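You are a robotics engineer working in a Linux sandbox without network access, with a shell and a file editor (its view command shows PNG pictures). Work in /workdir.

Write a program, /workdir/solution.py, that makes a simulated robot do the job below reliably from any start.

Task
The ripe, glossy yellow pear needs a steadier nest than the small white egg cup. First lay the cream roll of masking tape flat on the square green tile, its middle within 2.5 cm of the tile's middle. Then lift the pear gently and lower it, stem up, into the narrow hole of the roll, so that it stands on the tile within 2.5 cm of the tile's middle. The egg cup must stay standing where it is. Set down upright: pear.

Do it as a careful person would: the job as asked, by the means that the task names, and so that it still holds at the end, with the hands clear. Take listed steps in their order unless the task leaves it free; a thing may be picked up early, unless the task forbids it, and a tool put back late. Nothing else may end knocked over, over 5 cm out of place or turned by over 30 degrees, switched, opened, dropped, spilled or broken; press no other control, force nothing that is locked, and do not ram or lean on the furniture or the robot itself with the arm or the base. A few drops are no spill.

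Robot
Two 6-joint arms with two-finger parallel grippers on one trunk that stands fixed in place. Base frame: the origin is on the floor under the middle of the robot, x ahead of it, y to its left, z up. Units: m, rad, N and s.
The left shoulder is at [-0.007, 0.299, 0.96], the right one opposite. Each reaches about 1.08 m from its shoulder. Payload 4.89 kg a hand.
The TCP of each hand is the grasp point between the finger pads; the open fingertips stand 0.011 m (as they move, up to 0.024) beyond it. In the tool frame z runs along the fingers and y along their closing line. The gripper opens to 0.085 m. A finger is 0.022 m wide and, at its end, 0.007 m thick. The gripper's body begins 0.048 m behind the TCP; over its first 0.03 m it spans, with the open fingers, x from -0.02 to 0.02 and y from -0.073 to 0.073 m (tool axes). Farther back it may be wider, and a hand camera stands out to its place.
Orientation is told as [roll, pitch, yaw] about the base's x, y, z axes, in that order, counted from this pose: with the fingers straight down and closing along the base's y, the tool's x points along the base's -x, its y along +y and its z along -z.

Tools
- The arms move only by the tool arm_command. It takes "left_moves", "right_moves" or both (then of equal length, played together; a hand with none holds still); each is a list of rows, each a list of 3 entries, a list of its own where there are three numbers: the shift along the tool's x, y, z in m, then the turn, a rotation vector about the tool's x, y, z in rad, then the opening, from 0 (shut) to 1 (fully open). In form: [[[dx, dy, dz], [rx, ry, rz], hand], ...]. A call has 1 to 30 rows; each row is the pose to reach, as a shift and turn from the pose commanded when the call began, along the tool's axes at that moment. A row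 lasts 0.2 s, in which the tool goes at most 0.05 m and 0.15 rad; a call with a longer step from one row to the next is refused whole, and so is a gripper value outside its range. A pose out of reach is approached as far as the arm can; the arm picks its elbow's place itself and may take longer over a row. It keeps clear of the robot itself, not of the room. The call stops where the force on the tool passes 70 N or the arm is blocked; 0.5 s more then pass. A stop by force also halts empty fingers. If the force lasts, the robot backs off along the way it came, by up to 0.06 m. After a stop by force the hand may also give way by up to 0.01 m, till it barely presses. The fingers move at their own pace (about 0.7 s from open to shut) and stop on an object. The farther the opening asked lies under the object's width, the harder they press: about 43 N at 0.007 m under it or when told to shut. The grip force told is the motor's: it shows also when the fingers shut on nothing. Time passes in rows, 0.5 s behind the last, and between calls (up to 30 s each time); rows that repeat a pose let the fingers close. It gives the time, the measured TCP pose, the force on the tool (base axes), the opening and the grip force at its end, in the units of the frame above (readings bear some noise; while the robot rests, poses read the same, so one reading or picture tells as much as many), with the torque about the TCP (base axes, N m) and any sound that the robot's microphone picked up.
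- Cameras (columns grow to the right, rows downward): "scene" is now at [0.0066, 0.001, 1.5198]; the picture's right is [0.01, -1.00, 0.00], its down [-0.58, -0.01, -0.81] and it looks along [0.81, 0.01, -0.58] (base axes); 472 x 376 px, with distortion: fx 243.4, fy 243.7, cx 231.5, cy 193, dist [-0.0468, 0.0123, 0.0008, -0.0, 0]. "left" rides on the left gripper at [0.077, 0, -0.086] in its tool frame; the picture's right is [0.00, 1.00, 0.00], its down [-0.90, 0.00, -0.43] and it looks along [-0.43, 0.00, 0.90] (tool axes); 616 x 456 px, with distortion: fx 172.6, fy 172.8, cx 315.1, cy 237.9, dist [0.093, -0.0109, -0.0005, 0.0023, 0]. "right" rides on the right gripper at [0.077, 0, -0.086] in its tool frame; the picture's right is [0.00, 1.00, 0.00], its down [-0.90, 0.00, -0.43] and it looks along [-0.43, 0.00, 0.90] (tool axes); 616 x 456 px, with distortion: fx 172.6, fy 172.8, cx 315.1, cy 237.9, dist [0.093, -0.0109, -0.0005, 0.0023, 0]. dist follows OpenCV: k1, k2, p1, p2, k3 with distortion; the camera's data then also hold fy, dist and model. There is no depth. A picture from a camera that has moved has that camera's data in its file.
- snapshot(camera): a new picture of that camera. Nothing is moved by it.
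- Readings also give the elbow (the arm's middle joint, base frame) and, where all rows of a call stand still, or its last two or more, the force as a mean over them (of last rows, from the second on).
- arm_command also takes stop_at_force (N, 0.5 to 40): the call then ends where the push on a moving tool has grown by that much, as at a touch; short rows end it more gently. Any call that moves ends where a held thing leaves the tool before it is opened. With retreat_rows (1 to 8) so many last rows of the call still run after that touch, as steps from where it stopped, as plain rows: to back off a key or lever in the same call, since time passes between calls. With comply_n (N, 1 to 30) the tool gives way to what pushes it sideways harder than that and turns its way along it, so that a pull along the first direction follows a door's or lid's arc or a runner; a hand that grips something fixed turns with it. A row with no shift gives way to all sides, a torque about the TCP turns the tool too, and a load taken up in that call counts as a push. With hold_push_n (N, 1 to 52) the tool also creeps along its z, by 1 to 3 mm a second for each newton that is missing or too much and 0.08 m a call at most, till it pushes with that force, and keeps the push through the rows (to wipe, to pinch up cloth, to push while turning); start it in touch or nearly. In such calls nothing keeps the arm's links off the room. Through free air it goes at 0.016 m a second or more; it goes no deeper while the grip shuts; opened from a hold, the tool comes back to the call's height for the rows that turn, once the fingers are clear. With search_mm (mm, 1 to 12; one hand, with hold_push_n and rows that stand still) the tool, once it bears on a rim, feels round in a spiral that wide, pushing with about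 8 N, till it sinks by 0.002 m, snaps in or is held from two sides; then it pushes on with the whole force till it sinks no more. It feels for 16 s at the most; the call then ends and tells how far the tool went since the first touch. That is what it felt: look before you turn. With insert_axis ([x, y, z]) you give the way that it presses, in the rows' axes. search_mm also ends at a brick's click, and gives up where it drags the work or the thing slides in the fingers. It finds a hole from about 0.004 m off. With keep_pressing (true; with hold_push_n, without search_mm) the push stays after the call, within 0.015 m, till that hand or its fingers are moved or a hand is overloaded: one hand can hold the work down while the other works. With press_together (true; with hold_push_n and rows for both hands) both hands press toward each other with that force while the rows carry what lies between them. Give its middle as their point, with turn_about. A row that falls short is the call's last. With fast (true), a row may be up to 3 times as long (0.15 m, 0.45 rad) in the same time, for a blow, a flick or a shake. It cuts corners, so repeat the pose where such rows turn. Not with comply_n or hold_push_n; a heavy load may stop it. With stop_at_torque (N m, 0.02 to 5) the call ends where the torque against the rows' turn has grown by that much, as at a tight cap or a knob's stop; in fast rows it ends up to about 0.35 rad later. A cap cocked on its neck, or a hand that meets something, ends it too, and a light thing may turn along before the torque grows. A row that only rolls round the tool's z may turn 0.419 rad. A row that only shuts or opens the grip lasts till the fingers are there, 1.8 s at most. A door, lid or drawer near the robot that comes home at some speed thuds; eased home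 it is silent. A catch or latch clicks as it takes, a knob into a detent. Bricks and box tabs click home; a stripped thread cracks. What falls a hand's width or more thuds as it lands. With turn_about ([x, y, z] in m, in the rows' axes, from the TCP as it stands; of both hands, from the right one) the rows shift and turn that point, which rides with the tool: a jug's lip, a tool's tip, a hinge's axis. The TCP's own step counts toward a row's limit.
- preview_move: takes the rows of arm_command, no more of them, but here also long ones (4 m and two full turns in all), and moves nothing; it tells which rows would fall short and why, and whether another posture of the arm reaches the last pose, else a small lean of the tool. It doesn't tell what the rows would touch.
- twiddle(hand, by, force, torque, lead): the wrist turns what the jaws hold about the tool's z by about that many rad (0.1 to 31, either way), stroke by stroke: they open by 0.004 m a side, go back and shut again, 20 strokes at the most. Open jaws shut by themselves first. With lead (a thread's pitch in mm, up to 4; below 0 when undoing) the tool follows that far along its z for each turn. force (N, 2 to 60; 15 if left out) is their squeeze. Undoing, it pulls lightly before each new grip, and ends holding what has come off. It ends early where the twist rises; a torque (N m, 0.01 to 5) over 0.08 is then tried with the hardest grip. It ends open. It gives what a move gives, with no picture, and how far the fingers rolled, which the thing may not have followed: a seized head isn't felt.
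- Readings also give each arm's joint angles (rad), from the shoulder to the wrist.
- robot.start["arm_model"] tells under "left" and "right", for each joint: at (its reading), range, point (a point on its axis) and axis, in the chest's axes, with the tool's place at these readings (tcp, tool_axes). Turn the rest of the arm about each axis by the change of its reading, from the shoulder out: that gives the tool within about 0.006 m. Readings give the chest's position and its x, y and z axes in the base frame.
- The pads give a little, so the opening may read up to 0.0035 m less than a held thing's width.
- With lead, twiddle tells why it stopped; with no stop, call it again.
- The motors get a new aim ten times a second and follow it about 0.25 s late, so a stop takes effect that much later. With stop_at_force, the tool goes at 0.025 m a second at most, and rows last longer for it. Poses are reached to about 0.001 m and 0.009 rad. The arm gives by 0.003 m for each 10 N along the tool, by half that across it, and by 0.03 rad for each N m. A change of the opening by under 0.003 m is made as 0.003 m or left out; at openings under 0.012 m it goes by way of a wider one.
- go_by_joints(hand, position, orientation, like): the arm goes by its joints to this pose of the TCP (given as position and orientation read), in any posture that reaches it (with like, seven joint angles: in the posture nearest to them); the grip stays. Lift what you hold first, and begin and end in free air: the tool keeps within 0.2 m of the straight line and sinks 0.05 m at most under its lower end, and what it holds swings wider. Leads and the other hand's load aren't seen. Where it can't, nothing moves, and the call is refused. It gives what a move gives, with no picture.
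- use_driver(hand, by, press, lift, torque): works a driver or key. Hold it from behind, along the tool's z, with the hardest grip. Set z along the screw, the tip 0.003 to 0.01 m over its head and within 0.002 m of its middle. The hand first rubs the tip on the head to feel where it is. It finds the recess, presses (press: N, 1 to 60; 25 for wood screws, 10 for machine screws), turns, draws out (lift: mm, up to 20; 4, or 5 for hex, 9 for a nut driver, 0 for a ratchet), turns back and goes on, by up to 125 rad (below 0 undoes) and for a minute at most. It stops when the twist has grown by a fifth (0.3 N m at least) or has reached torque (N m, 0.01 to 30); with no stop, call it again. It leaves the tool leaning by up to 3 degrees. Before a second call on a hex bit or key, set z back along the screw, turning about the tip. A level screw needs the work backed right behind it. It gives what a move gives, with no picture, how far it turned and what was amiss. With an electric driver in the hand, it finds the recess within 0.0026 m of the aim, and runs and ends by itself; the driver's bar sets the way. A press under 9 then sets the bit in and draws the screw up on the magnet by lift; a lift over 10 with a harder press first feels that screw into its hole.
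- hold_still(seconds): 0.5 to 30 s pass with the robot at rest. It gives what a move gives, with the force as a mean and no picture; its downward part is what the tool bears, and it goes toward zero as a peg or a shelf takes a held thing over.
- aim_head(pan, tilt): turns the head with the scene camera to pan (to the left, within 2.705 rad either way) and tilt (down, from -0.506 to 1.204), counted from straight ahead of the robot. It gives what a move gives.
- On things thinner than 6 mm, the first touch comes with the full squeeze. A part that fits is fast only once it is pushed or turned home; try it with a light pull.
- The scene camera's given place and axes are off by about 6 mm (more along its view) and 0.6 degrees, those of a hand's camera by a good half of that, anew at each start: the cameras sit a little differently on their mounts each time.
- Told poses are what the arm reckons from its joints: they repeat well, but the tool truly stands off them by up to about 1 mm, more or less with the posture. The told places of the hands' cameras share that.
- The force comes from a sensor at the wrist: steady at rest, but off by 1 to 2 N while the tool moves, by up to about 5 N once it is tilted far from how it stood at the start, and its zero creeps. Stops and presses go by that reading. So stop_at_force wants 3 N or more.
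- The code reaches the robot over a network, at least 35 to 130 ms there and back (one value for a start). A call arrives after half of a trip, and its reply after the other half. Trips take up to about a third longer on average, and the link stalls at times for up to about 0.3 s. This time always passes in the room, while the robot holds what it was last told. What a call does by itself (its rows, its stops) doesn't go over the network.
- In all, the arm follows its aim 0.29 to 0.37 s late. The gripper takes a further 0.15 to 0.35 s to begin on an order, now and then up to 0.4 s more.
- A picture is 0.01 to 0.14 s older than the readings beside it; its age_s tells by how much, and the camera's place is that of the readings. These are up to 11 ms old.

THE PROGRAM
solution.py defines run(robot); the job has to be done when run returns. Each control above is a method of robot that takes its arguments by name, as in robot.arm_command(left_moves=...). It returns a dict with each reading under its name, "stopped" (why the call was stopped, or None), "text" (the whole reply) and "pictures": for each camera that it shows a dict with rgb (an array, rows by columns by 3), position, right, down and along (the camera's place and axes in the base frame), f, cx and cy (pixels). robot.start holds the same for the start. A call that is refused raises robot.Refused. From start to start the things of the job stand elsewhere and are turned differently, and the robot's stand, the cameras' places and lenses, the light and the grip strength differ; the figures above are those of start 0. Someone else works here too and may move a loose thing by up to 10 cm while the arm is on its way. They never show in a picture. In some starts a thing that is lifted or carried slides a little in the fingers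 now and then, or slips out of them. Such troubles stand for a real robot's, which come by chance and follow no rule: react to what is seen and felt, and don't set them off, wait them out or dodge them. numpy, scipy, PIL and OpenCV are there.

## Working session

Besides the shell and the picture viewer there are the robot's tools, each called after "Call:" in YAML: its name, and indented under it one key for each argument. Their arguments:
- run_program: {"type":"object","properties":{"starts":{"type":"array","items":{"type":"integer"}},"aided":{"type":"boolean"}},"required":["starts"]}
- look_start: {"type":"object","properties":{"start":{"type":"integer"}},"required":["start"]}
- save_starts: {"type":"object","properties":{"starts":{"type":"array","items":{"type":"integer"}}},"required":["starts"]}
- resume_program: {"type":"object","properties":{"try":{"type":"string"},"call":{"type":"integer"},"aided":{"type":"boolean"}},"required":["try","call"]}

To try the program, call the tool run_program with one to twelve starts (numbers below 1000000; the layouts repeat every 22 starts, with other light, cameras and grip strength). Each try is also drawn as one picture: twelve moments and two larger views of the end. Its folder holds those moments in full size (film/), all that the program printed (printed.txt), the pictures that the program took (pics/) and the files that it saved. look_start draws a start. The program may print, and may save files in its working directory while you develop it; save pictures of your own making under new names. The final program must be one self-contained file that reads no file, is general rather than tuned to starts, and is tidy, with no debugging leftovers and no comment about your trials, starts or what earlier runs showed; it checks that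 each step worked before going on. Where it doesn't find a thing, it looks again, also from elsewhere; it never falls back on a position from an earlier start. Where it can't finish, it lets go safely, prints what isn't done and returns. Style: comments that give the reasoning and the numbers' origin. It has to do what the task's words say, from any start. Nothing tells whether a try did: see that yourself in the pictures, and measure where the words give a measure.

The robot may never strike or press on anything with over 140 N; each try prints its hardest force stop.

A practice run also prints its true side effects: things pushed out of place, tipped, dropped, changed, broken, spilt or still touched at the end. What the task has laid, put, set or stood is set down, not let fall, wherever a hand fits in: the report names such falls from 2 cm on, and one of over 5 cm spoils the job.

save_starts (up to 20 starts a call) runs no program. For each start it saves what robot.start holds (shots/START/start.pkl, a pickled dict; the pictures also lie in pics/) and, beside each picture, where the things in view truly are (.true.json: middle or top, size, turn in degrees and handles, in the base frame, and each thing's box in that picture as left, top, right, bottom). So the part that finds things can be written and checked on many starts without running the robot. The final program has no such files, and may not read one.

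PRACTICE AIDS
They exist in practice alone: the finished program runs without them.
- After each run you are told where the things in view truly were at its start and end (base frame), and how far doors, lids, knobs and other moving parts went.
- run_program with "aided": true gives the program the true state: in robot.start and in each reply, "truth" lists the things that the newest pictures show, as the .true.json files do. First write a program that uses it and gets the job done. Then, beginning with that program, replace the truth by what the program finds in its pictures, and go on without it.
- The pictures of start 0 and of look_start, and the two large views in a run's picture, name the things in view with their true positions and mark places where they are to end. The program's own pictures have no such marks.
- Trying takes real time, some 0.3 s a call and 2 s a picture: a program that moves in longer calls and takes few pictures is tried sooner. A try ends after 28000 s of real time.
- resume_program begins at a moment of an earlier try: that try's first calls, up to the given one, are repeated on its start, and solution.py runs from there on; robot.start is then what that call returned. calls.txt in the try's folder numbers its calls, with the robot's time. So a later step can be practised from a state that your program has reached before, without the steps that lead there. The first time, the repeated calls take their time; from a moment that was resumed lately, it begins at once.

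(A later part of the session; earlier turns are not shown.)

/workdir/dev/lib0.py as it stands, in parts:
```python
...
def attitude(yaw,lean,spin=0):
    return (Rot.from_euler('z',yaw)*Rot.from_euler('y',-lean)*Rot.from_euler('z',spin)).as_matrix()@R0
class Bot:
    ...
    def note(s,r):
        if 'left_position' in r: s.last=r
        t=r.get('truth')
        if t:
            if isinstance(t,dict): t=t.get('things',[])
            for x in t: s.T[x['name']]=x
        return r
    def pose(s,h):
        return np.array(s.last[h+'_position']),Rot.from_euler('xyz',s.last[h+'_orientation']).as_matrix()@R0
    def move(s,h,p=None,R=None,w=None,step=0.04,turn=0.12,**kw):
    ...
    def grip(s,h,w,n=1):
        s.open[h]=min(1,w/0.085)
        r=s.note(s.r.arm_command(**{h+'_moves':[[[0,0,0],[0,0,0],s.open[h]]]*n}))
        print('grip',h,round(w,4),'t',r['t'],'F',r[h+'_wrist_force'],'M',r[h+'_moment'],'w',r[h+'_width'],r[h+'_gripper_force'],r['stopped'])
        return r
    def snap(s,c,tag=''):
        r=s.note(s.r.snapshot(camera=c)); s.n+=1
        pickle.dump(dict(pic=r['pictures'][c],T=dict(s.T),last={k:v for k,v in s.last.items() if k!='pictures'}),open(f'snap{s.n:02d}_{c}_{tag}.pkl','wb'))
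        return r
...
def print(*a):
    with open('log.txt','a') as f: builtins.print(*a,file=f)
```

View /workdir/dev/a.png

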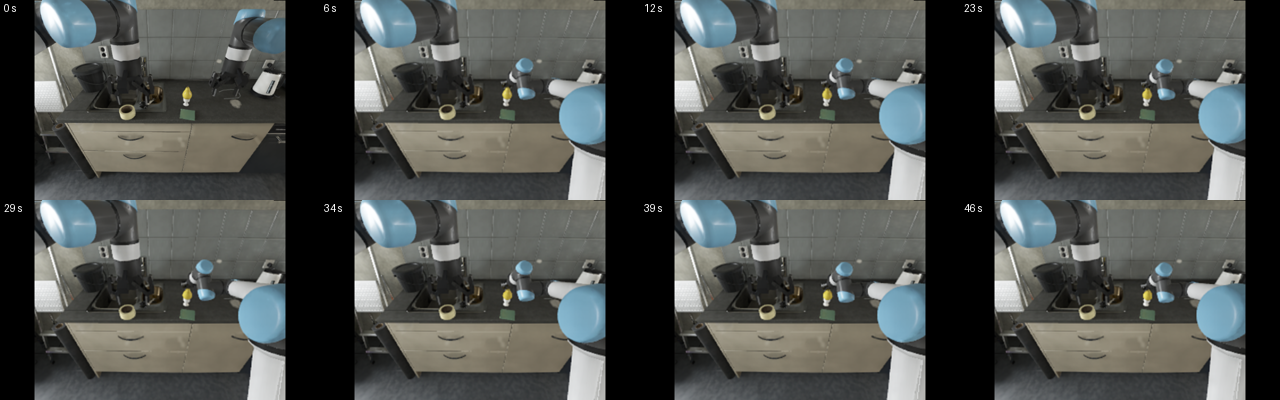

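```bash
cd /workdir; cat dev/lib0.py > solution.py; cat >> solution.py <<'E'
Z=np.array([0,0,1.])
def tip(w): return 0.011+0.94*(np.sqrt(0.0571**2-(0.0376-(0.085-w)/2)**2)-0.043)
def run(robot):
    b=Bot(robot)
    C=lambda n:np.array(b.T[n]['centre'])
    def show(*ns):
        for n in ns: print('    ',n,b.T[n]['centre'],b.T[n]['yaw'],b.T[n]['tilt'])
    p=C('pear'); yaw=np.arctan2(p[1]+0.42,p[0]-0.06)-0.13
    R=attitude(yaw,0.65); f=np.array([np.cos(yaw),np.sin(yaw),0])
    b.move('right',p-f*0.065+Z*0.08,R,w=0.08); b.snap('right'); show('pear','egg cup')
    p=C('pear'); c=C('egg cup'); a=np.radians(b.T['pear']['yaw']); t=np.radians(b.T['pear']['tilt'])
    ax=np.array([-np.cos(a)*np.sin(t),-np.sin(a)*np.sin(t),np.cos(t)])
    w0=0.06
    for h in [0.005,0.01,0.014,0.018,0.022,0.026,0.03,0.034]:
        g=p+ax*h-R@[0.011,0,tip(w0-0.005)]
        b.move('right',g,R,step=0.015,w=w0+0.01)
        for w in np.arange(w0+0.002,w0-0.016,-0.0031):
            r=b.grip('right',w)
            if r['right_gripper_force']>3: break
        b.snap('right')
        print('HEIGHT',h,round(r['right_position'][2]-g[2],4),round(w,4),r['right_width'],r['right_gripper_force'],C('pear'),b.T['pear']['tilt'])
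        if r['right_gripper_force']<3: break
        w0=r['right_width']
        b.grip('right',w0+0.01)
E
```

```text
(no output)
```

Call:
run_program:
  starts: [0,1,5]
  aided: true

```text
start 0: the program ran to its end; ended at 53 s after 44 calls; force stops 0; side effects: pear is still touched; picture: runs/006_start0/film.png
truly, at the start (base frame, m): masking tape roll middle [0.696, 0.225, 0.947], turned 0.0 degrees; wall tile middle [0.698, -0.194, 0.924], turned 167.0 degrees; pear middle [0.816, -0.199, 1.028], turned -46.0 degrees; egg cup middle [0.82, -0.203, 0.951], turned -47.0 degrees
truly, at the end (base frame, m): masking tape roll middle [0.696, 0.225, 0.947], turned 0.0 degrees; wall tile middle [0.698, -0.194, 0.924], turned 167.0 degrees; pear middle [0.809, -0.202, 1.026], turned -44.0 degrees; egg cup middle [0.818, -0.205, 0.952], turned -44.0 degrees; steel scourer middle [0.784, 0.12, 0.942]; dish brush middle [0.923, 0.065, 0.894], turned -9.0 degrees

start 1: the program ran to its end; ended at 39 s after 31 calls; force stops 0; side effects: pear is still touched; picture: runs/006_start1/film.png
truly, at the start (base frame, m): masking tape roll middle [0.646, 0.225, 0.947], turned 0.0 degrees; wall tile middle [0.812, -0.168, 0.924], turned 111.0 degrees; pear middle [1.028, -0.194, 1.028], turned 11.0 degrees; egg cup middle [1.033, -0.193, 0.951], turned 11.0 degrees
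truly, at the end (base frame, m): masking tape roll middle [0.646, 0.225, 0.947], turned 0.0 degrees; wall tile middle [0.812, -0.168, 0.924], turned 111.0 degrees; pear middle [1.021, -0.195, 1.025], turned 5.0 degrees; egg cup middle [1.033, -0.193, 0.951], turned 8.0 degrees; dish brush middle [0.873, 0.065, 0.894], turned -9.0 degrees; tap spout middle [1.05, 0.158, 1.115], turned to 0.0 degrees (shut -45.0, open 50.0); tap lever middle [1.099, 0.145, 1.174], turned to -0.0 degrees (shut 0.0, open 28.0); steel scourer middle [0.734, 0.12, 0.942]
truly, parts that move: tap spout turns from -45 (shut) to 50 (open) degrees: 0 at the start, 0 to 0 on the way, 0 at the end; tap lever turns from 0 (shut) to 28 (open) degrees: -0 at the start, -0 to -0 on the way, -0 at the end

start 5: the program ran to its end; ended at 63 s after 55 calls; force stops 0; side effects: pear is still touched; picture: runs/006_start5/film.png
truly, at the start (base frame, m): masking tape roll middle [0.646, 0.225, 0.947], turned 0.0 degrees; wall tile middle [0.68, -0.139, 0.924], turned 124.0 degrees; pear middle [0.829, -0.318, 1.028], turned 77.0 degrees; egg cup middle [0.83, -0.313, 0.951], turned 76.0 degrees; steel scourer middle [0.734, 0.12, 0.942]
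truly, at the end (base frame, m): masking tape roll middle [0.646, 0.225, 0.947], turned 0.0 degrees; wall tile middle [0.68, -0.139, 0.924], turned 124.0 degrees; pear middle [0.83, -0.316, 1.027], turned 75.0 degrees; egg cup middle [0.831, -0.311, 0.951], turned 77.0 degrees; safety glasses middle [0.9, -0.601, 0.937], turned 0.0 degrees; steel scourer middle [0.734, 0.12, 0.942]; dish brush middle [0.873, 0.065, 0.894], turned -9.0 degrees
```

```bash
cd /workdir; grep HEIGHT runs/006_start*/log.txt
```

```text
runs/006_start0/log.txt:HEIGHT 0.005 0.0002 0.0496 0.0504 4.3 [ 0.816 -0.2    1.028] 6
runs/006_start0/log.txt:HEIGHT 0.01 0.0007 0.0431 0.0452 8.7 [ 0.816 -0.2    1.028] 7
runs/006_start0/log.txt:HEIGHT 0.014 0.0006 0.041 0.042 4.6 [ 0.815 -0.2    1.027] 11
runs/006_start0/log.txt:HEIGHT 0.018 0.001 0.0347 0.0376 14.2 [ 0.814 -0.2    1.026] 12
runs/006_start0/log.txt:HEIGHT 0.022 0.0007 0.0334 0.0348 6.7 [ 0.814 -0.201  1.026] 14
runs/006_start0/log.txt:HEIGHT 0.026 0.0008 0.0213 0.0212 0.0 [ 0.809 -0.202  1.026] 18
runs/006_start1/log.txt:HEIGHT 0.005 0.0003 0.0496 0.0508 4.0 [ 1.028 -0.194  1.028] 7
runs/006_start1/log.txt:HEIGHT 0.01 0.0004 0.0435 0.0451 6.7 [ 1.028 -0.194  1.027] 9
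runs/006_start1/log.txt:HEIGHT 0.014 -0.0001 0.0409 0.042 3.3 [ 1.026 -0.194  1.026] 12
runs/006_start1/log.txt:HEIGHT 0.018 0.0001 0.0285 0.0283 1.9 [ 1.021 -0.195  1.025] 26
runs/006_start5/log.txt:HEIGHT 0.005 0.0007 0.0465 0.0484 9.7 [ 0.829 -0.317  1.028] 6
runs/006_start5/log.txt:HEIGHT 0.01 0.0012 0.0411 0.0436 12.5 [ 0.829 -0.316  1.028] 10
runs/006_start5/log.txt:HEIGHT 0.014 0.0007 0.0394 0.0416 9.0 [ 0.829 -0.315  1.028] 9
runs/006_start5/log.txt:HEIGHT 0.018 0.0006 0.0374 0.0392 6.4 [ 0.829 -0.315  1.028] 10
runs/006_start5/log.txt:HEIGHT 0.022 0.0004 0.035 0.0363 8.1 [ 0.829 -0.314  1.028] 9
runs/006_start5/log.txt:HEIGHT 0.026 0.001 0.0321 0.0337 6.2 [ 0.828 -0.314  1.028] 9
runs/006_start5/log.txt:HEIGHT 0.03 0.0012 0.0295 0.0312 4.5 [ 0.828 -0.314  1.028] 9
runs/006_start5/log.txt:HEIGHT 0.034 0.0014 0.0239 0.0255 9.0 [ 0.83  -0.313  1.028] 10
```

```bash
cd /workdir; cat >> dev/lib0.py <<'E'
Z=np.array([0,0,1.])
def tip(w): return 0.011+0.94*(np.sqrt(0.0571**2-(0.0376-(0.085-w)/2)**2)-0.043)
def stretch(p,lean,by=-0.42):
    d=np.sqrt((p[0]-0.06)**2+(p[1]-by)**2-0.133**2)-0.242*np.sin(lean)-0.1*np.cos(lean)
    return np.hypot(d,p[2]+0.242*np.cos(lean)-0.1*np.sin(lean)-0.96)
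E
cat dev/lib0.py > solution.py; cat >> solution.py <<'E'
def run(robot):
    b=Bot(robot)
    C=lambda n:np.array(b.T[n]['centre'])
    p=C('pear'); yaw=np.arctan2(p[1]+0.42,p[0]-0.06)-0.15
    lean=next(l for l in np.arange(0,1,0.05) if stretch(p+Z*0.07,l)<0.805)
    R=attitude(yaw,lean); f=np.array([np.cos(yaw),np.sin(yaw),0])
    b.move('right',p-f*0.065+Z*0.09,R,w=0.08); b.snap('right')
    p=C('pear'); b.move('right',p-f*0.06+Z*0.045,R)
    h=0.02
    for w in [0.036,0.035,0.034,0.032,0.029]:
        b.snap('right')
        p=C('pear'); c=C('egg cup'); ax=p-c-Z*0.036; ax/=np.linalg.norm(ax)
        g=p+ax*h-R@[0.011*min(1,lean/0.3),0,tip(0.037)]-f*0.002*min(1,lean/0.3)
        b.move('right',g,R,step=0.015,w=0.06)
        r0=b.grip('right',0.045,4)
        b.grip('right',w); r=b.grip('right',w,4)
        b.move('right',g+Z*0.006,R,step=0.001); r2=b.grip('right',w,8)
        b.snap('right')
        print('TEST',round(lean,2),w,'|',r['right_width'],r['right_gripper_force'],round(r['right_wrist_force'][2]-r0['right_wrist_force'][2],1),'|',r2['right_width'],r2['right_gripper_force'],round(r2['right_wrist_force'][2]-r0['right_wrist_force'][2],1),np.round(C('pear')-p,3),b.T['pear']['tilt'])
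        if C('pear')[2]-p[2]>0.0015: b.move('right',b.pose('right')[0]-Z*(C('pear')[2]-p[2]),R,step=0.001)
        b.grip('right',0.06)
E
```

```text
(no output)
```

Call:
run_program:
  starts: [0,1,2,3,4,5]
  aided: true

```text
start 0: the program ran to its end; ended at 71 s after 52 calls; force stops 0; side effects: none; picture: runs/007_start0/film.png
truly, at the start (base frame, m): masking tape roll middle [0.696, 0.225, 0.947], turned 0.0 degrees; wall tile middle [0.698, -0.194, 0.924], turned 167.0 degrees; pear middle [0.816, -0.199, 1.028], turned -46.0 degrees; egg cup middle [0.82, -0.203, 0.951], turned -47.0 degrees
truly, at the end (base frame, m): masking tape roll middle [0.696, 0.225, 0.947], turned 0.0 degrees; wall tile middle [0.698, -0.194, 0.924], turned 167.0 degrees; pear middle [0.812, -0.201, 1.028], turned -45.0 degrees; egg cup middle [0.819, -0.201, 0.951], turned -46.0 degrees; steel scourer middle [0.784, 0.12, 0.942]; dish brush middle [0.923, 0.065, 0.894], turned -9.0 degrees

start 1: the program ran to its end; ended at 71 s after 50 calls; force stops 0; side effects: none; picture: runs/007_start1/film.png
truly, at the start (base frame, m): masking tape roll middle [0.646, 0.225, 0.947], turned 0.0 degrees; wall tile middle [0.812, -0.168, 0.924], turned 111.0 degrees; pear middle [1.028, -0.194, 1.028], turned 11.0 degrees; egg cup middle [1.033, -0.193, 0.951], turned 11.0 degrees
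truly, at the end (base frame, m): masking tape roll middle [0.646, 0.225, 0.947], turned 0.0 degrees; wall tile middle [0.812, -0.168, 0.924], turned 111.0 degrees; pear middle [1.026, -0.193, 1.025], turned 4.0 degrees; egg cup middle [1.035, -0.192, 0.951], turned 9.0 degrees; dish brush middle [0.873, 0.065, 0.894], turned -9.0 degrees; tap spout middle [1.05, 0.158, 1.115], turned to 0.0 degrees (shut -45.0, open 50.0); tap lever middle [1.099, 0.145, 1.174], turned to -0.0 degrees (shut 0.0, open 28.0); steel scourer middle [0.734, 0.12, 0.942]
truly, parts that move: tap spout turns from -45 (shut) to 50 (open) degrees: 0 at the start, 0 to 0 on the way, 0 at the end; tap lever turns from 0 (shut) to 28 (open) degrees: -0 at the start, -0 to -0 on the way, -0 at the end

start 2: the program ran to its end; ended at 63 s after 48 calls; force stops 0; side effects: none; picture: runs/007_start2/film.png
truly, at the start (base frame, m): masking tape roll middle [0.596, 0.275, 0.947], turned 0.0 degrees; wall tile middle [0.808, -0.102, 0.924], turned 22.0 degrees; pear middle [0.699, -0.354, 1.028], turned 54.0 degrees; egg cup middle [0.702, -0.35, 0.951], turned 53.0 degrees; steel scourer middle [0.684, 0.17, 0.942]
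truly, at the end (base frame, m): masking tape roll middle [0.596, 0.275, 0.947], turned 0.0 degrees; wall tile middle [0.808, -0.102, 0.924], turned 22.0 degrees; pear middle [0.699, -0.352, 1.028], turned 54.0 degrees; egg cup middle [0.702, -0.349, 0.951], turned 52.0 degrees; safety glasses middle [0.85, -0.551, 0.937], turned 0.0 degrees; steel scourer middle [0.684, 0.17, 0.942]

start 3: the program ran to its end; ended at 72 s after 48 calls; force stops 0; side effects: none; picture: runs/007_start3/film.png
truly, at the start (base frame, m): masking tape roll middle [0.646, 0.325, 0.947], turned 0.0 degrees; wall tile middle [0.673, -0.03, 0.924], turned 54.0 degrees; pear middle [0.945, -0.27, 1.028], turned 58.0 degrees; egg cup middle [0.948, -0.266, 0.951], turned 57.0 degrees; steel scourer middle [0.734, 0.22, 0.942]
truly, at the end (base frame, m): masking tape roll middle [0.646, 0.325, 0.947], turned 0.0 degrees; wall tile middle [0.673, -0.03, 0.924], turned 54.0 degrees; pear middle [0.944, -0.267, 1.028], turned 51.0 degrees; egg cup middle [0.948, -0.264, 0.951], turned 55.0 degrees; safety glasses middle [0.9, -0.501, 0.937], turned 0.0 degrees; steel scourer middle [0.734, 0.22, 0.942]

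start 4: the program ran to its end; ended at 66 s after 48 calls; force stops 0; side effects: none; picture: runs/007_start4/film.png
truly, at the start (base frame, m): masking tape roll middle [0.646, 0.225, 0.947], turned 0.0 degrees; wall tile middle [0.724, -0.168, 0.924], turned 162.0 degrees; pear middle [0.78, -0.481, 1.028], turned 110.0 degrees; egg cup middle [0.778, -0.476, 0.951], turned 110.0 degrees
truly, at the end (base frame, m): masking tape roll middle [0.646, 0.225, 0.947], turned 0.0 degrees; wall tile middle [0.724, -0.168, 0.924], turned 162.0 degrees; pear middle [0.783, -0.485, 1.027], turned 113.0 degrees; egg cup middle [0.776, -0.48, 0.951], turned 115.0 degrees; safety glasses middle [0.9, -0.601, 0.937], turned 0.0 degrees
truly, parts that move: kettle lid turns from 0 (shut) to 82 (open) degrees: -0 at the start, -0 to -0 on the way, -0 at the end

start 5: the program ran to its end; ended at 69 s after 51 calls; force stops 0; side effects: none; picture: runs/007_start5/film.png
truly, at the start (base frame, m): masking tape roll middle [0.646, 0.225, 0.947], turned 0.0 degrees; wall tile middle [0.68, -0.139, 0.924], turned 124.0 degrees; pear middle [0.829, -0.318, 1.028], turned 77.0 degrees; egg cup middle [0.83, -0.313, 0.951], turned 76.0 degrees; steel scourer middle [0.734, 0.12, 0.942]
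truly, at the end (base frame, m): masking tape roll middle [0.646, 0.225, 0.947], turned 0.0 degrees; wall tile middle [0.68, -0.139, 0.924], turned 124.0 degrees; pear middle [0.829, -0.316, 1.027], turned 73.0 degrees; egg cup middle [0.832, -0.312, 0.951], turned 75.0 degrees; safety glasses middle [0.9, -0.601, 0.937], turned 0.0 degrees; steel scourer middle [0.734, 0.12, 0.942]; dish brush middle [0.873, 0.065, 0.894], turned -9.0 degrees
```

```bash
cd /workdir/runs; grep TEST 007_start*/log.txt | sed 's/.log.txt:TEST//'
```

```text
007_start0 0.0 0.036 | 0.038 6.2 0.7 | 0.0352 4.2 0.3 [0. 0. 0.] 6
007_start0 0.0 0.035 | 0.0376 14.6 0.1 | 0.0372 12.5 -1.7 [0.001 0.001 0.006] 5
007_start0 0.0 0.034 | 0.0372 18.3 2.4 | 0.0372 17.8 -2.4 [ 0.    -0.001  0.005] 9
007_start0 0.0 0.032 | 0.0368 24.2 0.3 | 0.0368 23.7 -1.0 [0.    0.    0.006] 10
007_start0 0.0 0.029 | 0.036 39.7 0.3 | 0.036 40.2 -1.9 [0.    0.    0.004] 11
007_start1 0.7 0.036 | 0.0379 7.1 0.2 | 0.0352 0.2 0.2 [-0.001  0.001 -0.001] 10
007_start1 0.7 0.035 | 0.0372 7.3 -0.5 | 0.0348 0.5 -0.3 [0.001 0.001 0.   ] 12
007_start1 0.7 0.034 | 0.0372 11.1 0.1 | 0.034 2.0 0.0 [0.    0.001 0.   ] 14
007_start1 0.7 0.032 | 0.0367 17.7 -0.2 | 0.0367 18.6 -2.3 [-0.001  0.001  0.006] 15
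007_start1 0.7 0.029 | 0.0352 28.0 -0.2 | 0.0352 27.8 -1.5 [0.    0.001 0.005] 17
007_start2 0.0 0.036 | 0.0392 9.9 2.5 | 0.0372 3.3 0.5 [0.    0.002 0.   ] 5
007_start2 0.0 0.035 | 0.0387 12.7 2.8 | 0.0363 4.3 0.4 [0.    0.001 0.   ] 4
007_start2 0.0 0.034 | 0.0385 16.8 2.5 | 0.0361 7.9 -0.8 [0.    0.001 0.   ] 6
007_start2 0.0 0.032 | 0.0381 20.8 1.7 | 0.0361 13.5 -1.4 [0.    0.001 0.   ] 6
007_start2 0.0 0.029 | 0.0376 27.5 1.4 | 0.0356 20.5 -1.4 [0.    0.001 0.   ] 6
007_start3 0.3 0.036 | 0.0384 7.4 1.5 | 0.0359 1.5 -0.2 [0.001 0.003 0.   ] 4
007_start3 0.3 0.035 | 0.0376 8.8 4.4 | 0.0365 2.7 0.1 [0.    0.003 0.001] 3
007_start3 0.3 0.034 | 0.0376 12.5 2.1 | 0.0355 5.2 -0.8 [0.001 0.002 0.   ] 3
007_start3 0.3 0.032 | 0.0372 14.0 2.1 | 0.0348 8.7 -0.4 [0.002 0.001 0.   ] 4
007_start3 0.3 0.029 | 0.0365 19.4 2.5 | 0.034 19.9 0.0 [0.001 0.    0.   ] 6
007_start4 0.0 0.036 | 0.0368 8.0 1.4 | 0.0364 0.7 -0.1 [ 0.002 -0.001 -0.001] 14
007_start4 0.0 0.035 | 0.0364 8.8 2.6 | 0.0356 0.4 -0.1 [ 0.    -0.001  0.   ] 17
007_start4 0.0 0.034 | 0.036 12.5 2.6 | 0.0344 1.5 0.0 [ 0.    -0.001  0.   ] 16
007_start4 0.0 0.032 | 0.0352 19.4 2.9 | 0.034 10.5 0.0 [-0.001 -0.001  0.   ] 15
007_start4 0.0 0.029 | 0.0348 31.2 2.6 | 0.0344 29.9 -2.0 [ 0.001 -0.002  0.001] 14
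007_start5 0.0 0.036 | 0.0381 8.4 2.0 | 0.0356 1.1 1.4 [0.001 0.002 0.   ] 4
007_start5 0.0 0.035 | 0.0376 10.3 2.4 | 0.0361 3.3 -0.2 [0.002 0.001 0.   ] 4
007_start5 0.0 0.034 | 0.0372 13.4 2.7 | 0.0372 12.2 -1.9 [0.    0.001 0.003] 6
007_start5 0.0 0.032 | 0.0372 22.4 -0.1 | 0.0372 22.5 -1.9 [0.    0.001 0.006] 9
007_start5 0.0 0.029 | 0.0352 23.7 0.0 | 0.0352 24.1 -2.8 [0.    0.001 0.006] 11
```

```bash
cd /workdir; cat dev/lib0.py > solution.py; cat >> solution.py <<'E'
def run(robot):
    b=Bot(robot)
    C=lambda n:np.array(b.T[n]['centre'])
    RO='masking tape roll'; TI='wall tile'
    def look(h,tag):
        b.note(robot.hold_still(seconds=0.5)); b.snap(h,tag)
        print('SEE',tag,b.last['t'],b.last[h+'_width'],b.last[h+'_gripper_force'],*[f"{n[:4]} {b.T[n]['centre']} {b.T[n]['tilt']}" for n in (RO,TI,'pear','egg cup')])
    def cam_at(p,R): return np.array(p)-R@[0.077,0,-0.086]
    lean=0.55
    R=attitude(0,0)
    b.move('left',cam_at(C(RO)+[-0.03,0,0.22],R),R); look('left','rolltop')
    R=attitude(0,lean)
    b.move('left',C(RO)+R[:,1]*0.045+Z*0.09,R,w=0.045); look('left','rollhover')
    b.move('left',C(RO)+R[:,1]*0.045+Z*0.07,R); look('left','rollhover')
    g=C(RO)+R[:,1]*0.043+Z*0.013
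    b.move('left',g,R,step=0.015); look('left','rollat')
    b.grip('left',0.0)
    b.move('left',g+Z*0.065,R,step=0.015); look('left','rolllift')
    t=C(TI); R2=attitude(-0.7,lean)
    g2=t+R2[:,1]*0.043; g2[2]=g[2]
    b.move('left',g2+Z*0.065,R2,step=0.03); look('left','tilehover')
    t=C(TI); g2=t+R2[:,1]*0.043; g2[2]=g[2]
    b.move('left',g2+Z*0.03,R2,step=0.02)
    b.move('left',g2-Z*0.005,R2,step=0.003,stop_at_force=4); look('left','rolldown')
    b.grip('left',0.04); b.move('left',g2+Z*0.08,R2,step=0.02); look('left','rollleft')
    b.move('left',[0.45,0.4,1.2],attitude(0,0.3))
    if np.linalg.norm((C(RO)-C(TI))[:2])>0.03: b.snap('scene'); return
    R=attitude(0.3,0.1)
    b.move('right',cam_at(C(RO)+[-0.05,-0.02,0.27],R),R); look('right','nesttop')
    p=C('pear'); yaw=np.arctan2(p[1]+0.42,p[0]-0.06)-0.13
    for dy,l,back,up in [(0.6,0.6,0.09,0.09),(-0.6,0.6,0.09,0.09),(0,0.7,0.07,0.06)]:
        R=attitude(yaw+dy,l); f=np.array([np.cos(yaw+dy),np.sin(yaw+dy),0])
        b.move('right',C('pear')-f*back+Z*up,R,w=0.085); look('right','pearlook')
    p=C('pear'); c=C('egg cup'); ax=p-c-Z*0.036; ax/=np.linalg.norm(ax)
    T=Rot.align_vectors([ax],[Z])[0].as_matrix(); Rg=T@R
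    corner=np.array([0.011,0,tip(0.066)])
    g=p-ax*0.013-Rg@corner
    b.move('right',g-Rg[:,2]*0.07,Rg,step=0.02); look('right','pearhover')
    b.move('right',g,Rg,step=0.015); look('right','pearat')
    b.grip('right',0.071); b.grip('right',0.066); b.grip('right',0.060); look('right','peargrip')
    b.move('right',g+Z*0.02,Rg,step=0.005); look('right','pearlift')
    t=C(RO); yaw=np.arctan2(t[1]+0.42,t[0]-0.06)-0.13; R=attitude(yaw,0.7)
    g2=t+Z*0.025-R@corner
    b.move('right',g2+Z*0.055,R,step=0.02); look('right','nesthover')
    if b.last['right_gripper_force']<5: b.snap('scene'); return
    g2[:2]+=(C(RO)-C('pear'))[:2]
    b.move('right',g2+Z*0.045,R,step=0.02); look('right','nesthover')
    b.move('right',g2+Z*0.008,R,step=0.004,stop_at_force=4)
    b.move('right',g2-Z*0.005,R,step=0.001,stop_at_force=3); look('right','peardown')
    b.grip('right',0.08); look('right','pearfree')
    b.move('right',b.pose('right')[0]-R[:,2]*0.1,R,step=0.015); robot.hold_still(seconds=2); look('right','end')
    b.snap('scene')
E
```

```text
(no output)
```

Call:
run_program:
  starts: [1,2,3,4,6,7,8,9,10,11,14,19]
  aided: true

```text
start 1: the program ran to its end; ended at 83 s after 72 calls; force stops 0; side effects: none; picture: runs/008_start1/film.png
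truly, at the start (base frame, m): masking tape roll middle [0.646, 0.225, 0.947], turned 0.0 degrees; wall tile middle [0.812, -0.168, 0.924], turned 111.0 degrees; pear middle [1.028, -0.194, 1.028], turned 11.0 degrees; egg cup middle [1.033, -0.193, 0.951], turned 11.0 degrees
truly, at the end (base frame, m): masking tape roll middle [0.817, -0.169, 0.953], turned -36.0 degrees; wall tile middle [0.812, -0.168, 0.924], turned 111.0 degrees; pear middle [0.819, -0.168, 0.977], turned 16.0 degrees; egg cup middle [1.033, -0.193, 0.951], turned 11.0 degrees; steel scourer middle [0.734, 0.12, 0.942]; dish brush middle [0.873, 0.065, 0.894], turned -9.0 degrees
truly, parts that move: tap spout turns from -45 (shut) to 50 (open) degrees: 0 at the start, 0 to 0 on the way, 0 at the end; tap lever turns from 0 (shut) to 28 (open) degrees: -0 at the start, -0 to -0 on the way, -0 at the end; upper sink drawer slides from 0 (shut) to 380 (open) mm: 0 at the start, 0 to 0 on the way, 0 at the end

start 2: the program ran to its end; ended at 83 s after 72 calls; force stops 0; side effects: none; picture: runs/008_start2/film.png
truly, at the start (base frame, m): masking tape roll middle [0.596, 0.275, 0.947], turned 0.0 degrees; wall tile middle [0.808, -0.102, 0.924], turned 22.0 degrees; pear middle [0.699, -0.354, 1.028], turned 54.0 degrees; egg cup middle [0.702, -0.35, 0.951], turned 53.0 degrees; steel scourer middle [0.684, 0.17, 0.942]
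truly, at the end (base frame, m): masking tape roll middle [0.812, -0.103, 0.953], turned -38.0 degrees; wall tile middle [0.808, -0.102, 0.924], turned 22.0 degrees; pear middle [0.812, -0.103, 0.977], turned 72.0 degrees; egg cup middle [0.702, -0.35, 0.951], turned 53.0 degrees; steel scourer middle [0.684, 0.17, 0.942]; dish brush middle [0.823, 0.115, 0.894], turned -9.0 degrees; tap spout middle [1.0, 0.208, 1.115], turned to 0.0 degrees (shut -45.0, open 50.0); tap lever middle [1.049, 0.195, 1.174], turned to -0.0 degrees (shut 0.0, open 28.0)
truly, parts that move: tap spout turns from -45 (shut) to 50 (open) degrees: 0 at the start, 0 to 0 on the way, 0 at the end; tap lever turns from 0 (shut) to 28 (open) degrees: -0 at the start, -0 to -0 on the way, -0 at the end; upper sink drawer slides from 0 (shut) to 380 (open) mm: 0 at the start, 0 to 0 on the way, 0 at the end

start 3: the program ran to its end; ended at 72 s after 58 calls; force stops 0; side effects: egg cup tipped; egg cup was pushed out of place; picture: runs/008_start3/film.png
truly, at the start (base frame, m): masking tape roll middle [0.646, 0.325, 0.947], turned 0.0 degrees; wall tile middle [0.673, -0.03, 0.924], turned 54.0 degrees; pear middle [0.945, -0.27, 1.028], turned 58.0 degrees; egg cup middle [0.948, -0.266, 0.951], turned 57.0 degrees; steel scourer middle [0.734, 0.22, 0.942]
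truly, at the end (base frame, m): masking tape roll middle [0.68, -0.03, 0.953], turned -31.0 degrees; wall tile middle [0.673, -0.03, 0.924], turned 54.0 degrees; pear middle [0.83, -0.184, 0.945], turned 101.0 degrees; egg cup middle [0.936, -0.242, 0.943], turned 30.0 degrees; steel scourer middle [0.734, 0.22, 0.942]; dish brush middle [0.873, 0.165, 0.894], turned -9.0 degrees
truly, parts that move: tap spout turns from -45 (shut) to 50 (open) degrees: 0 at the start, 0 to 0 on the way, 0 at the end; tap lever turns from 0 (shut) to 28 (open) degrees: -0 at the start, -0 to -0 on the way, -0 at the end; upper sink drawer slides from 0 (shut) to 380 (open) mm: 0 at the start, 0 to 0 on the way, 0 at the end

start 4: the program ran to its end; ended at 65 s after 58 calls; force stops 0; side effects: egg cup tipped; egg cup was pushed out of place; picture: runs/008_start4/film.png
truly, at the start (base frame, m): masking tape roll middle [0.646, 0.225, 0.947], turned 0.0 degrees; wall tile middle [0.724, -0.168, 0.924], turned 162.0 degrees; pear middle [0.78, -0.481, 1.028], turned 110.0 degrees; egg cup middle [0.778, -0.476, 0.951], turned 110.0 degrees
truly, at the end (base frame, m): masking tape roll middle [0.728, -0.169, 0.953], turned -37.0 degrees; wall tile middle [0.724, -0.168, 0.924], turned 162.0 degrees; pear middle [0.858, -0.304, 0.946], turned 162.0 degrees; egg cup middle [0.794, -0.445, 0.943], turned 163.0 degrees; steel scourer middle [0.734, 0.12, 0.942]; dish brush middle [0.873, 0.065, 0.894], turned -9.0 degrees
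truly, parts that move: tap spout turns from -45 (shut) to 50 (open) degrees: 0 at the start, 0 to 0 on the way, 0 at the end; tap lever turns from 0 (shut) to 28 (open) degrees: -0 at the start, -0 to -0 on the way, -0 at the end; upper sink drawer slides from 0 (shut) to 380 (open) mm: 0 at the start, 0 to 0 on the way, 0 at the end

start 6: the program ran to its end; ended at 64 s after 58 calls; force stops 0; side effects: egg cup tipped; egg cup was pushed out of place; picture: runs/008_start6/film.png
truly, at the start (base frame, m): masking tape roll middle [0.646, 0.325, 0.947], turned 0.0 degrees; wall tile middle [0.722, -0.092, 0.924], turned -130.0 degrees; pear middle [0.924, -0.357, 1.028], turned 52.0 degrees; egg cup middle [0.927, -0.353, 0.951], turned 51.0 degrees
truly, at the end (base frame, m): masking tape roll middle [0.728, -0.093, 0.953], turned -34.0 degrees; wall tile middle [0.722, -0.092, 0.924], turned -130.0 degrees; pear middle [0.773, -0.187, 0.946], turned -39.0 degrees; egg cup middle [0.898, -0.33, 0.943], turned 35.0 degrees; steel scourer middle [0.734, 0.22, 0.942]; dish brush middle [0.873, 0.165, 0.894], turned -9.0 degrees
truly, parts that move: tap spout turns from -45 (shut) to 50 (open) degrees: 0 at the start, 0 to 0 on the way, 0 at the end; tap lever turns from 0 (shut) to 28 (open) degrees: -0 at the start, -0 to -0 on the way, -0 at the end; upper sink drawer slides from 0 (shut) to 380 (open) mm: 0 at the start, 0 to 0 on the way, 0 at the end; kettle lid turns from 0 (shut) to 82 (open) degrees: -0 at the start, -0 to -0 on the way, -0 at the end

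start 7: the program ran to its end; ended at 65 s after 58 calls; force stops 0; side effects: egg cup tipped; egg cup was pushed out of place; picture: runs/008_start7/film.png
truly, at the start (base frame, m): masking tape roll middle [0.646, 0.325, 0.947], turned 0.0 degrees; wall tile middle [0.694, -0.019, 0.924], turned 169.0 degrees; pear middle [0.95, -0.299, 1.028], turned 129.0 degrees; egg cup middle [0.946, -0.295, 0.951], turned 129.0 degrees; steel scourer middle [0.734, 0.22, 0.942]
truly, at the end (base frame, m): masking tape roll middle [0.7, -0.019, 0.953], turned -37.0 degrees; wall tile middle [0.694, -0.019, 0.924], turned 169.0 degrees; pear middle [0.931, -0.225, 0.966], turned 98.0 degrees; egg cup middle [0.94, -0.285, 0.943], turned -179.0 degrees; steel scourer middle [0.734, 0.22, 0.942]; dish brush middle [0.873, 0.165, 0.894], turned -9.0 degrees
truly, parts that move: tap spout turns from -45 (shut) to 50 (open) degrees: 0 at the start, 0 to 0 on the way, 0 at the end; tap lever turns from 0 (shut) to 28 (open) degrees: -0 at the start, -0 to -0 on the way, -0 at the end; upper sink drawer slides from 0 (shut) to 380 (open) mm: 0 at the start, 0 to 0 on the way, 0 at the end

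start 8: the program ran to its end; ended at 68 s after 58 calls; force stops 0; side effects: egg cup tipped; egg cup was pushed out of place; picture: runs/008_start8/film.png
truly, at the start (base frame, m): masking tape roll middle [0.646, 0.325, 0.947], turned 0.0 degrees; wall tile middle [0.782, -0.008, 0.926], turned -32.0 degrees; pear middle [0.766, -0.225, 1.028], turned -178.0 degrees; egg cup middle [0.761, -0.225, 0.951], turned -178.0 degrees; steel scourer middle [0.734, 0.22, 0.942]
truly, at the end (base frame, m): masking tape roll middle [0.788, -0.008, 0.955], turned -34.0 degrees; wall tile middle [0.782, -0.008, 0.926], turned -32.0 degrees; pear middle [0.824, -0.1, 0.948], turned 128.0 degrees; egg cup middle [0.766, -0.196, 0.943], turned 170.0 degrees; steel scourer middle [0.734, 0.22, 0.942]; dish brush middle [0.873, 0.165, 0.894], turned -9.0 degrees; tap spout middle [1.05, 0.258, 1.115], turned to 0.0 degrees (shut -45.0, open 50.0); tap lever middle [1.099, 0.245, 1.174], turned to -0.0 degrees (shut 0.0, open 28.0)
truly, parts that move: tap spout turns from -45 (shut) to 50 (open) degrees: 0 at the start, 0 to 0 on the way, 0 at the end; tap lever turns from 0 (shut) to 28 (open) degrees: -0 at the start, -0 to -0 on the way, -0 at the end; upper sink drawer slides from 0 (shut) to 380 (open) mm: 0 at the start, 0 to 0 on the way, 0 at the end

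start 9: the program ran to its end; ended at 66 s after 58 calls; force stops 0; side effects: egg cup tipped; egg cup was pushed out of place; picture: runs/008_start9/film.png
truly, at the start (base frame, m): masking tape roll middle [0.646, 0.275, 0.947], turned 0.0 degrees; wall tile middle [0.721, -0.146, 0.924], turned -117.0 degrees; pear middle [0.673, -0.577, 1.028], turned 136.0 degrees; egg cup middle [0.669, -0.573, 0.951], turned 135.0 degrees
truly, at the end (base frame, m): masking tape roll middle [0.735, -0.153, 0.953], turned -29.0 degrees; wall tile middle [0.721, -0.146, 0.924], turned -117.0 degrees; pear middle [0.827, -0.369, 0.945], turned -123.0 degrees; egg cup middle [0.703, -0.536, 0.943], turned 142.0 degrees; steel scourer middle [0.734, 0.17, 0.942]; dish brush middle [0.873, 0.115, 0.894], turned -9.0 degrees
truly, parts that move: tap spout turns from -45 (shut) to 50 (open) degrees: 0 at the start, 0 to 0 on the way, 0 at the end; upper sink drawer slides from 0 (shut) to 380 (open) mm: 0 at the start, 0 to 0 on the way, 0 at the end; kettle switch turns from 0 (shut) to 14 (open) degrees: 0 at the start, 0 to 0 on the way, 0 at the end; kettle lid turns from 0 (shut) to 82 (open) degrees: -0 at the start, -0 to -0 on the way, -0 at the end

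start 10: the program ran to its end; ended at 62 s after 58 calls; force stops 0; side effects: none; picture: runs/008_start10/film.png
truly, at the start (base frame, m): masking tape roll middle [0.596, 0.325, 0.947], turned 0.0 degrees; wall tile middle [0.653, -0.171, 0.924], turned -175.0 degrees; pear middle [0.946, -0.071, 1.028], turned -150.0 degrees; egg cup middle [0.942, -0.073, 0.951], turned -151.0 degrees; steel scourer middle [0.684, 0.22, 0.942]
truly, at the end (base frame, m): masking tape roll middle [0.658, -0.17, 0.953], turned -36.0 degrees; wall tile middle [0.653, -0.171, 0.924], turned -175.0 degrees; pear middle [0.947, -0.07, 1.027], turned -149.0 degrees; egg cup middle [0.942, -0.074, 0.951], turned -150.0 degrees; steel scourer middle [0.684, 0.22, 0.942]; dish brush middle [0.823, 0.165, 0.894], turned -9.0 degrees; safety glasses middle [0.85, -0.501, 0.937], turned 0.0 degrees
truly, parts that move: tap spout turns from -45 (shut) to 50 (open) degrees: 0 at the start, 0 to 0 on the way, 0 at the end; tap lever turns from 0 (shut) to 28 (open) degrees: -0 at the start, -0 to -0 on the way, -0 at the end; upper sink drawer slides from 0 (shut) to 380 (open) mm: 0 at the start, 0 to 0 on the way, 0 at the end

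start 11: the program ran to its end; ended at 63 s after 58 calls; force stops 0; side effects: egg cup tipped; egg cup was pushed out of place; picture: runs/008_start11/film.png
truly, at the start (base frame, m): masking tape roll middle [0.696, 0.275, 0.947], turned 0.0 degrees; wall tile middle [0.821, -0.098, 0.924], turned -10.0 degrees; pear middle [0.902, -0.203, 1.028], turned 178.0 degrees; egg cup middle [0.897, -0.203, 0.951], turned 178.0 degrees
truly, at the end (base frame, m): masking tape roll middle [0.82, -0.093, 0.953], turned -39.0 degrees; wall tile middle [0.821, -0.098, 0.924], turned -10.0 degrees; pear middle [0.95, -0.167, 0.948], turned 64.0 degrees; egg cup middle [1.027, -0.214, 0.943], turned 18.0 degrees; steel scourer middle [0.784, 0.17, 0.942]; dish brush middle [0.923, 0.115, 0.894], turned -9.0 degrees; tap spout middle [1.1, 0.208, 1.115], turned to 0.0 degrees (shut -45.0, open 50.0)
truly, parts that move: tap spout turns from -45 (shut) to 50 (open) degrees: 0 at the start, 0 to 0 on the way, 0 at the end; tap lever turns from 0 (shut) to 28 (open) degrees: -0 at the start, -0 to -0 on the way, -0 at the end; upper sink drawer slides from 0 (shut) to 380 (open) mm: 0 at the start, 0 to 0 on the way, 0 at the end

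start 14: the program ran to its end; ended at 81 s after 72 calls; force stops 0; side effects: none; picture: runs/008_start14/film.png
truly, at the start (base frame, m): masking tape roll middle [0.596, 0.275, 0.947], turned 0.0 degrees; wall tile middle [0.669, -0.199, 0.924], turned 66.0 degrees; pear middle [0.668, -0.31, 1.028], turned -72.0 degrees; egg cup middle [0.669, -0.315, 0.951], turned -73.0 degrees
truly, at the end (base frame, m): masking tape roll middle [0.684, -0.206, 0.953], turned -27.0 degrees; wall tile middle [0.669, -0.199, 0.924], turned 66.0 degrees; pear middle [0.684, -0.204, 0.977], turned -63.0 degrees; egg cup middle [0.669, -0.315, 0.951], turned -73.0 degrees; steel scourer middle [0.684, 0.17, 0.942]
truly, parts that move: tap spout turns from -45 (shut) to 50 (open) degrees: 0 at the start, 0 to 0 on the way, 0 at the end; tap lever turns from 0 (shut) to 28 (open) degrees: -0 at the start, -0 to -0 on the way, -0 at the end; upper sink drawer slides from 0 (shut) to 380 (open) mm: 0 at the start, 0 to 0 on the way, 0 at the end

start 19: the program ran to its end; ended at 62 s after 58 calls; force stops 0; side effects: egg cup tipped; egg cup was pushed out of place; picture: runs/008_start19/film.png
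truly, at the start (base frame, m): masking tape roll middle [0.696, 0.275, 0.947], turned 0.0 degrees; wall tile middle [0.725, -0.109, 0.924], turned -120.0 degrees; pear middle [0.759, -0.396, 1.026], turned 81.0 degrees; egg cup middle [0.76, -0.387, 0.951], turned 84.0 degrees; steel scourer middle [0.784, 0.17, 0.942]
truly, at the end (base frame, m): masking tape roll middle [0.738, -0.115, 0.953], turned -27.0 degrees; wall tile middle [0.725, -0.109, 0.924], turned -120.0 degrees; pear middle [0.75, -0.298, 0.969], turned 73.0 degrees; egg cup middle [0.76, -0.371, 0.942], turned 17.0 degrees; steel scourer middle [0.784, 0.17, 0.942]; dish brush middle [0.923, 0.115, 0.894], turned -9.0 degrees
truly, parts that move: tap spout turns from -45 (shut) to 50 (open) degrees: 0 at the start, 0 to 0 on the way, 0 at the end; tap lever turns from 0 (shut) to 28 (open) degrees: -0 at the start, -0 to -0 on the way, -0 at the end; upper sink drawer slides from 0 (shut) to 380 (open) mm: 0 at the start, 0 to 0 on the way, 0 at the end
```

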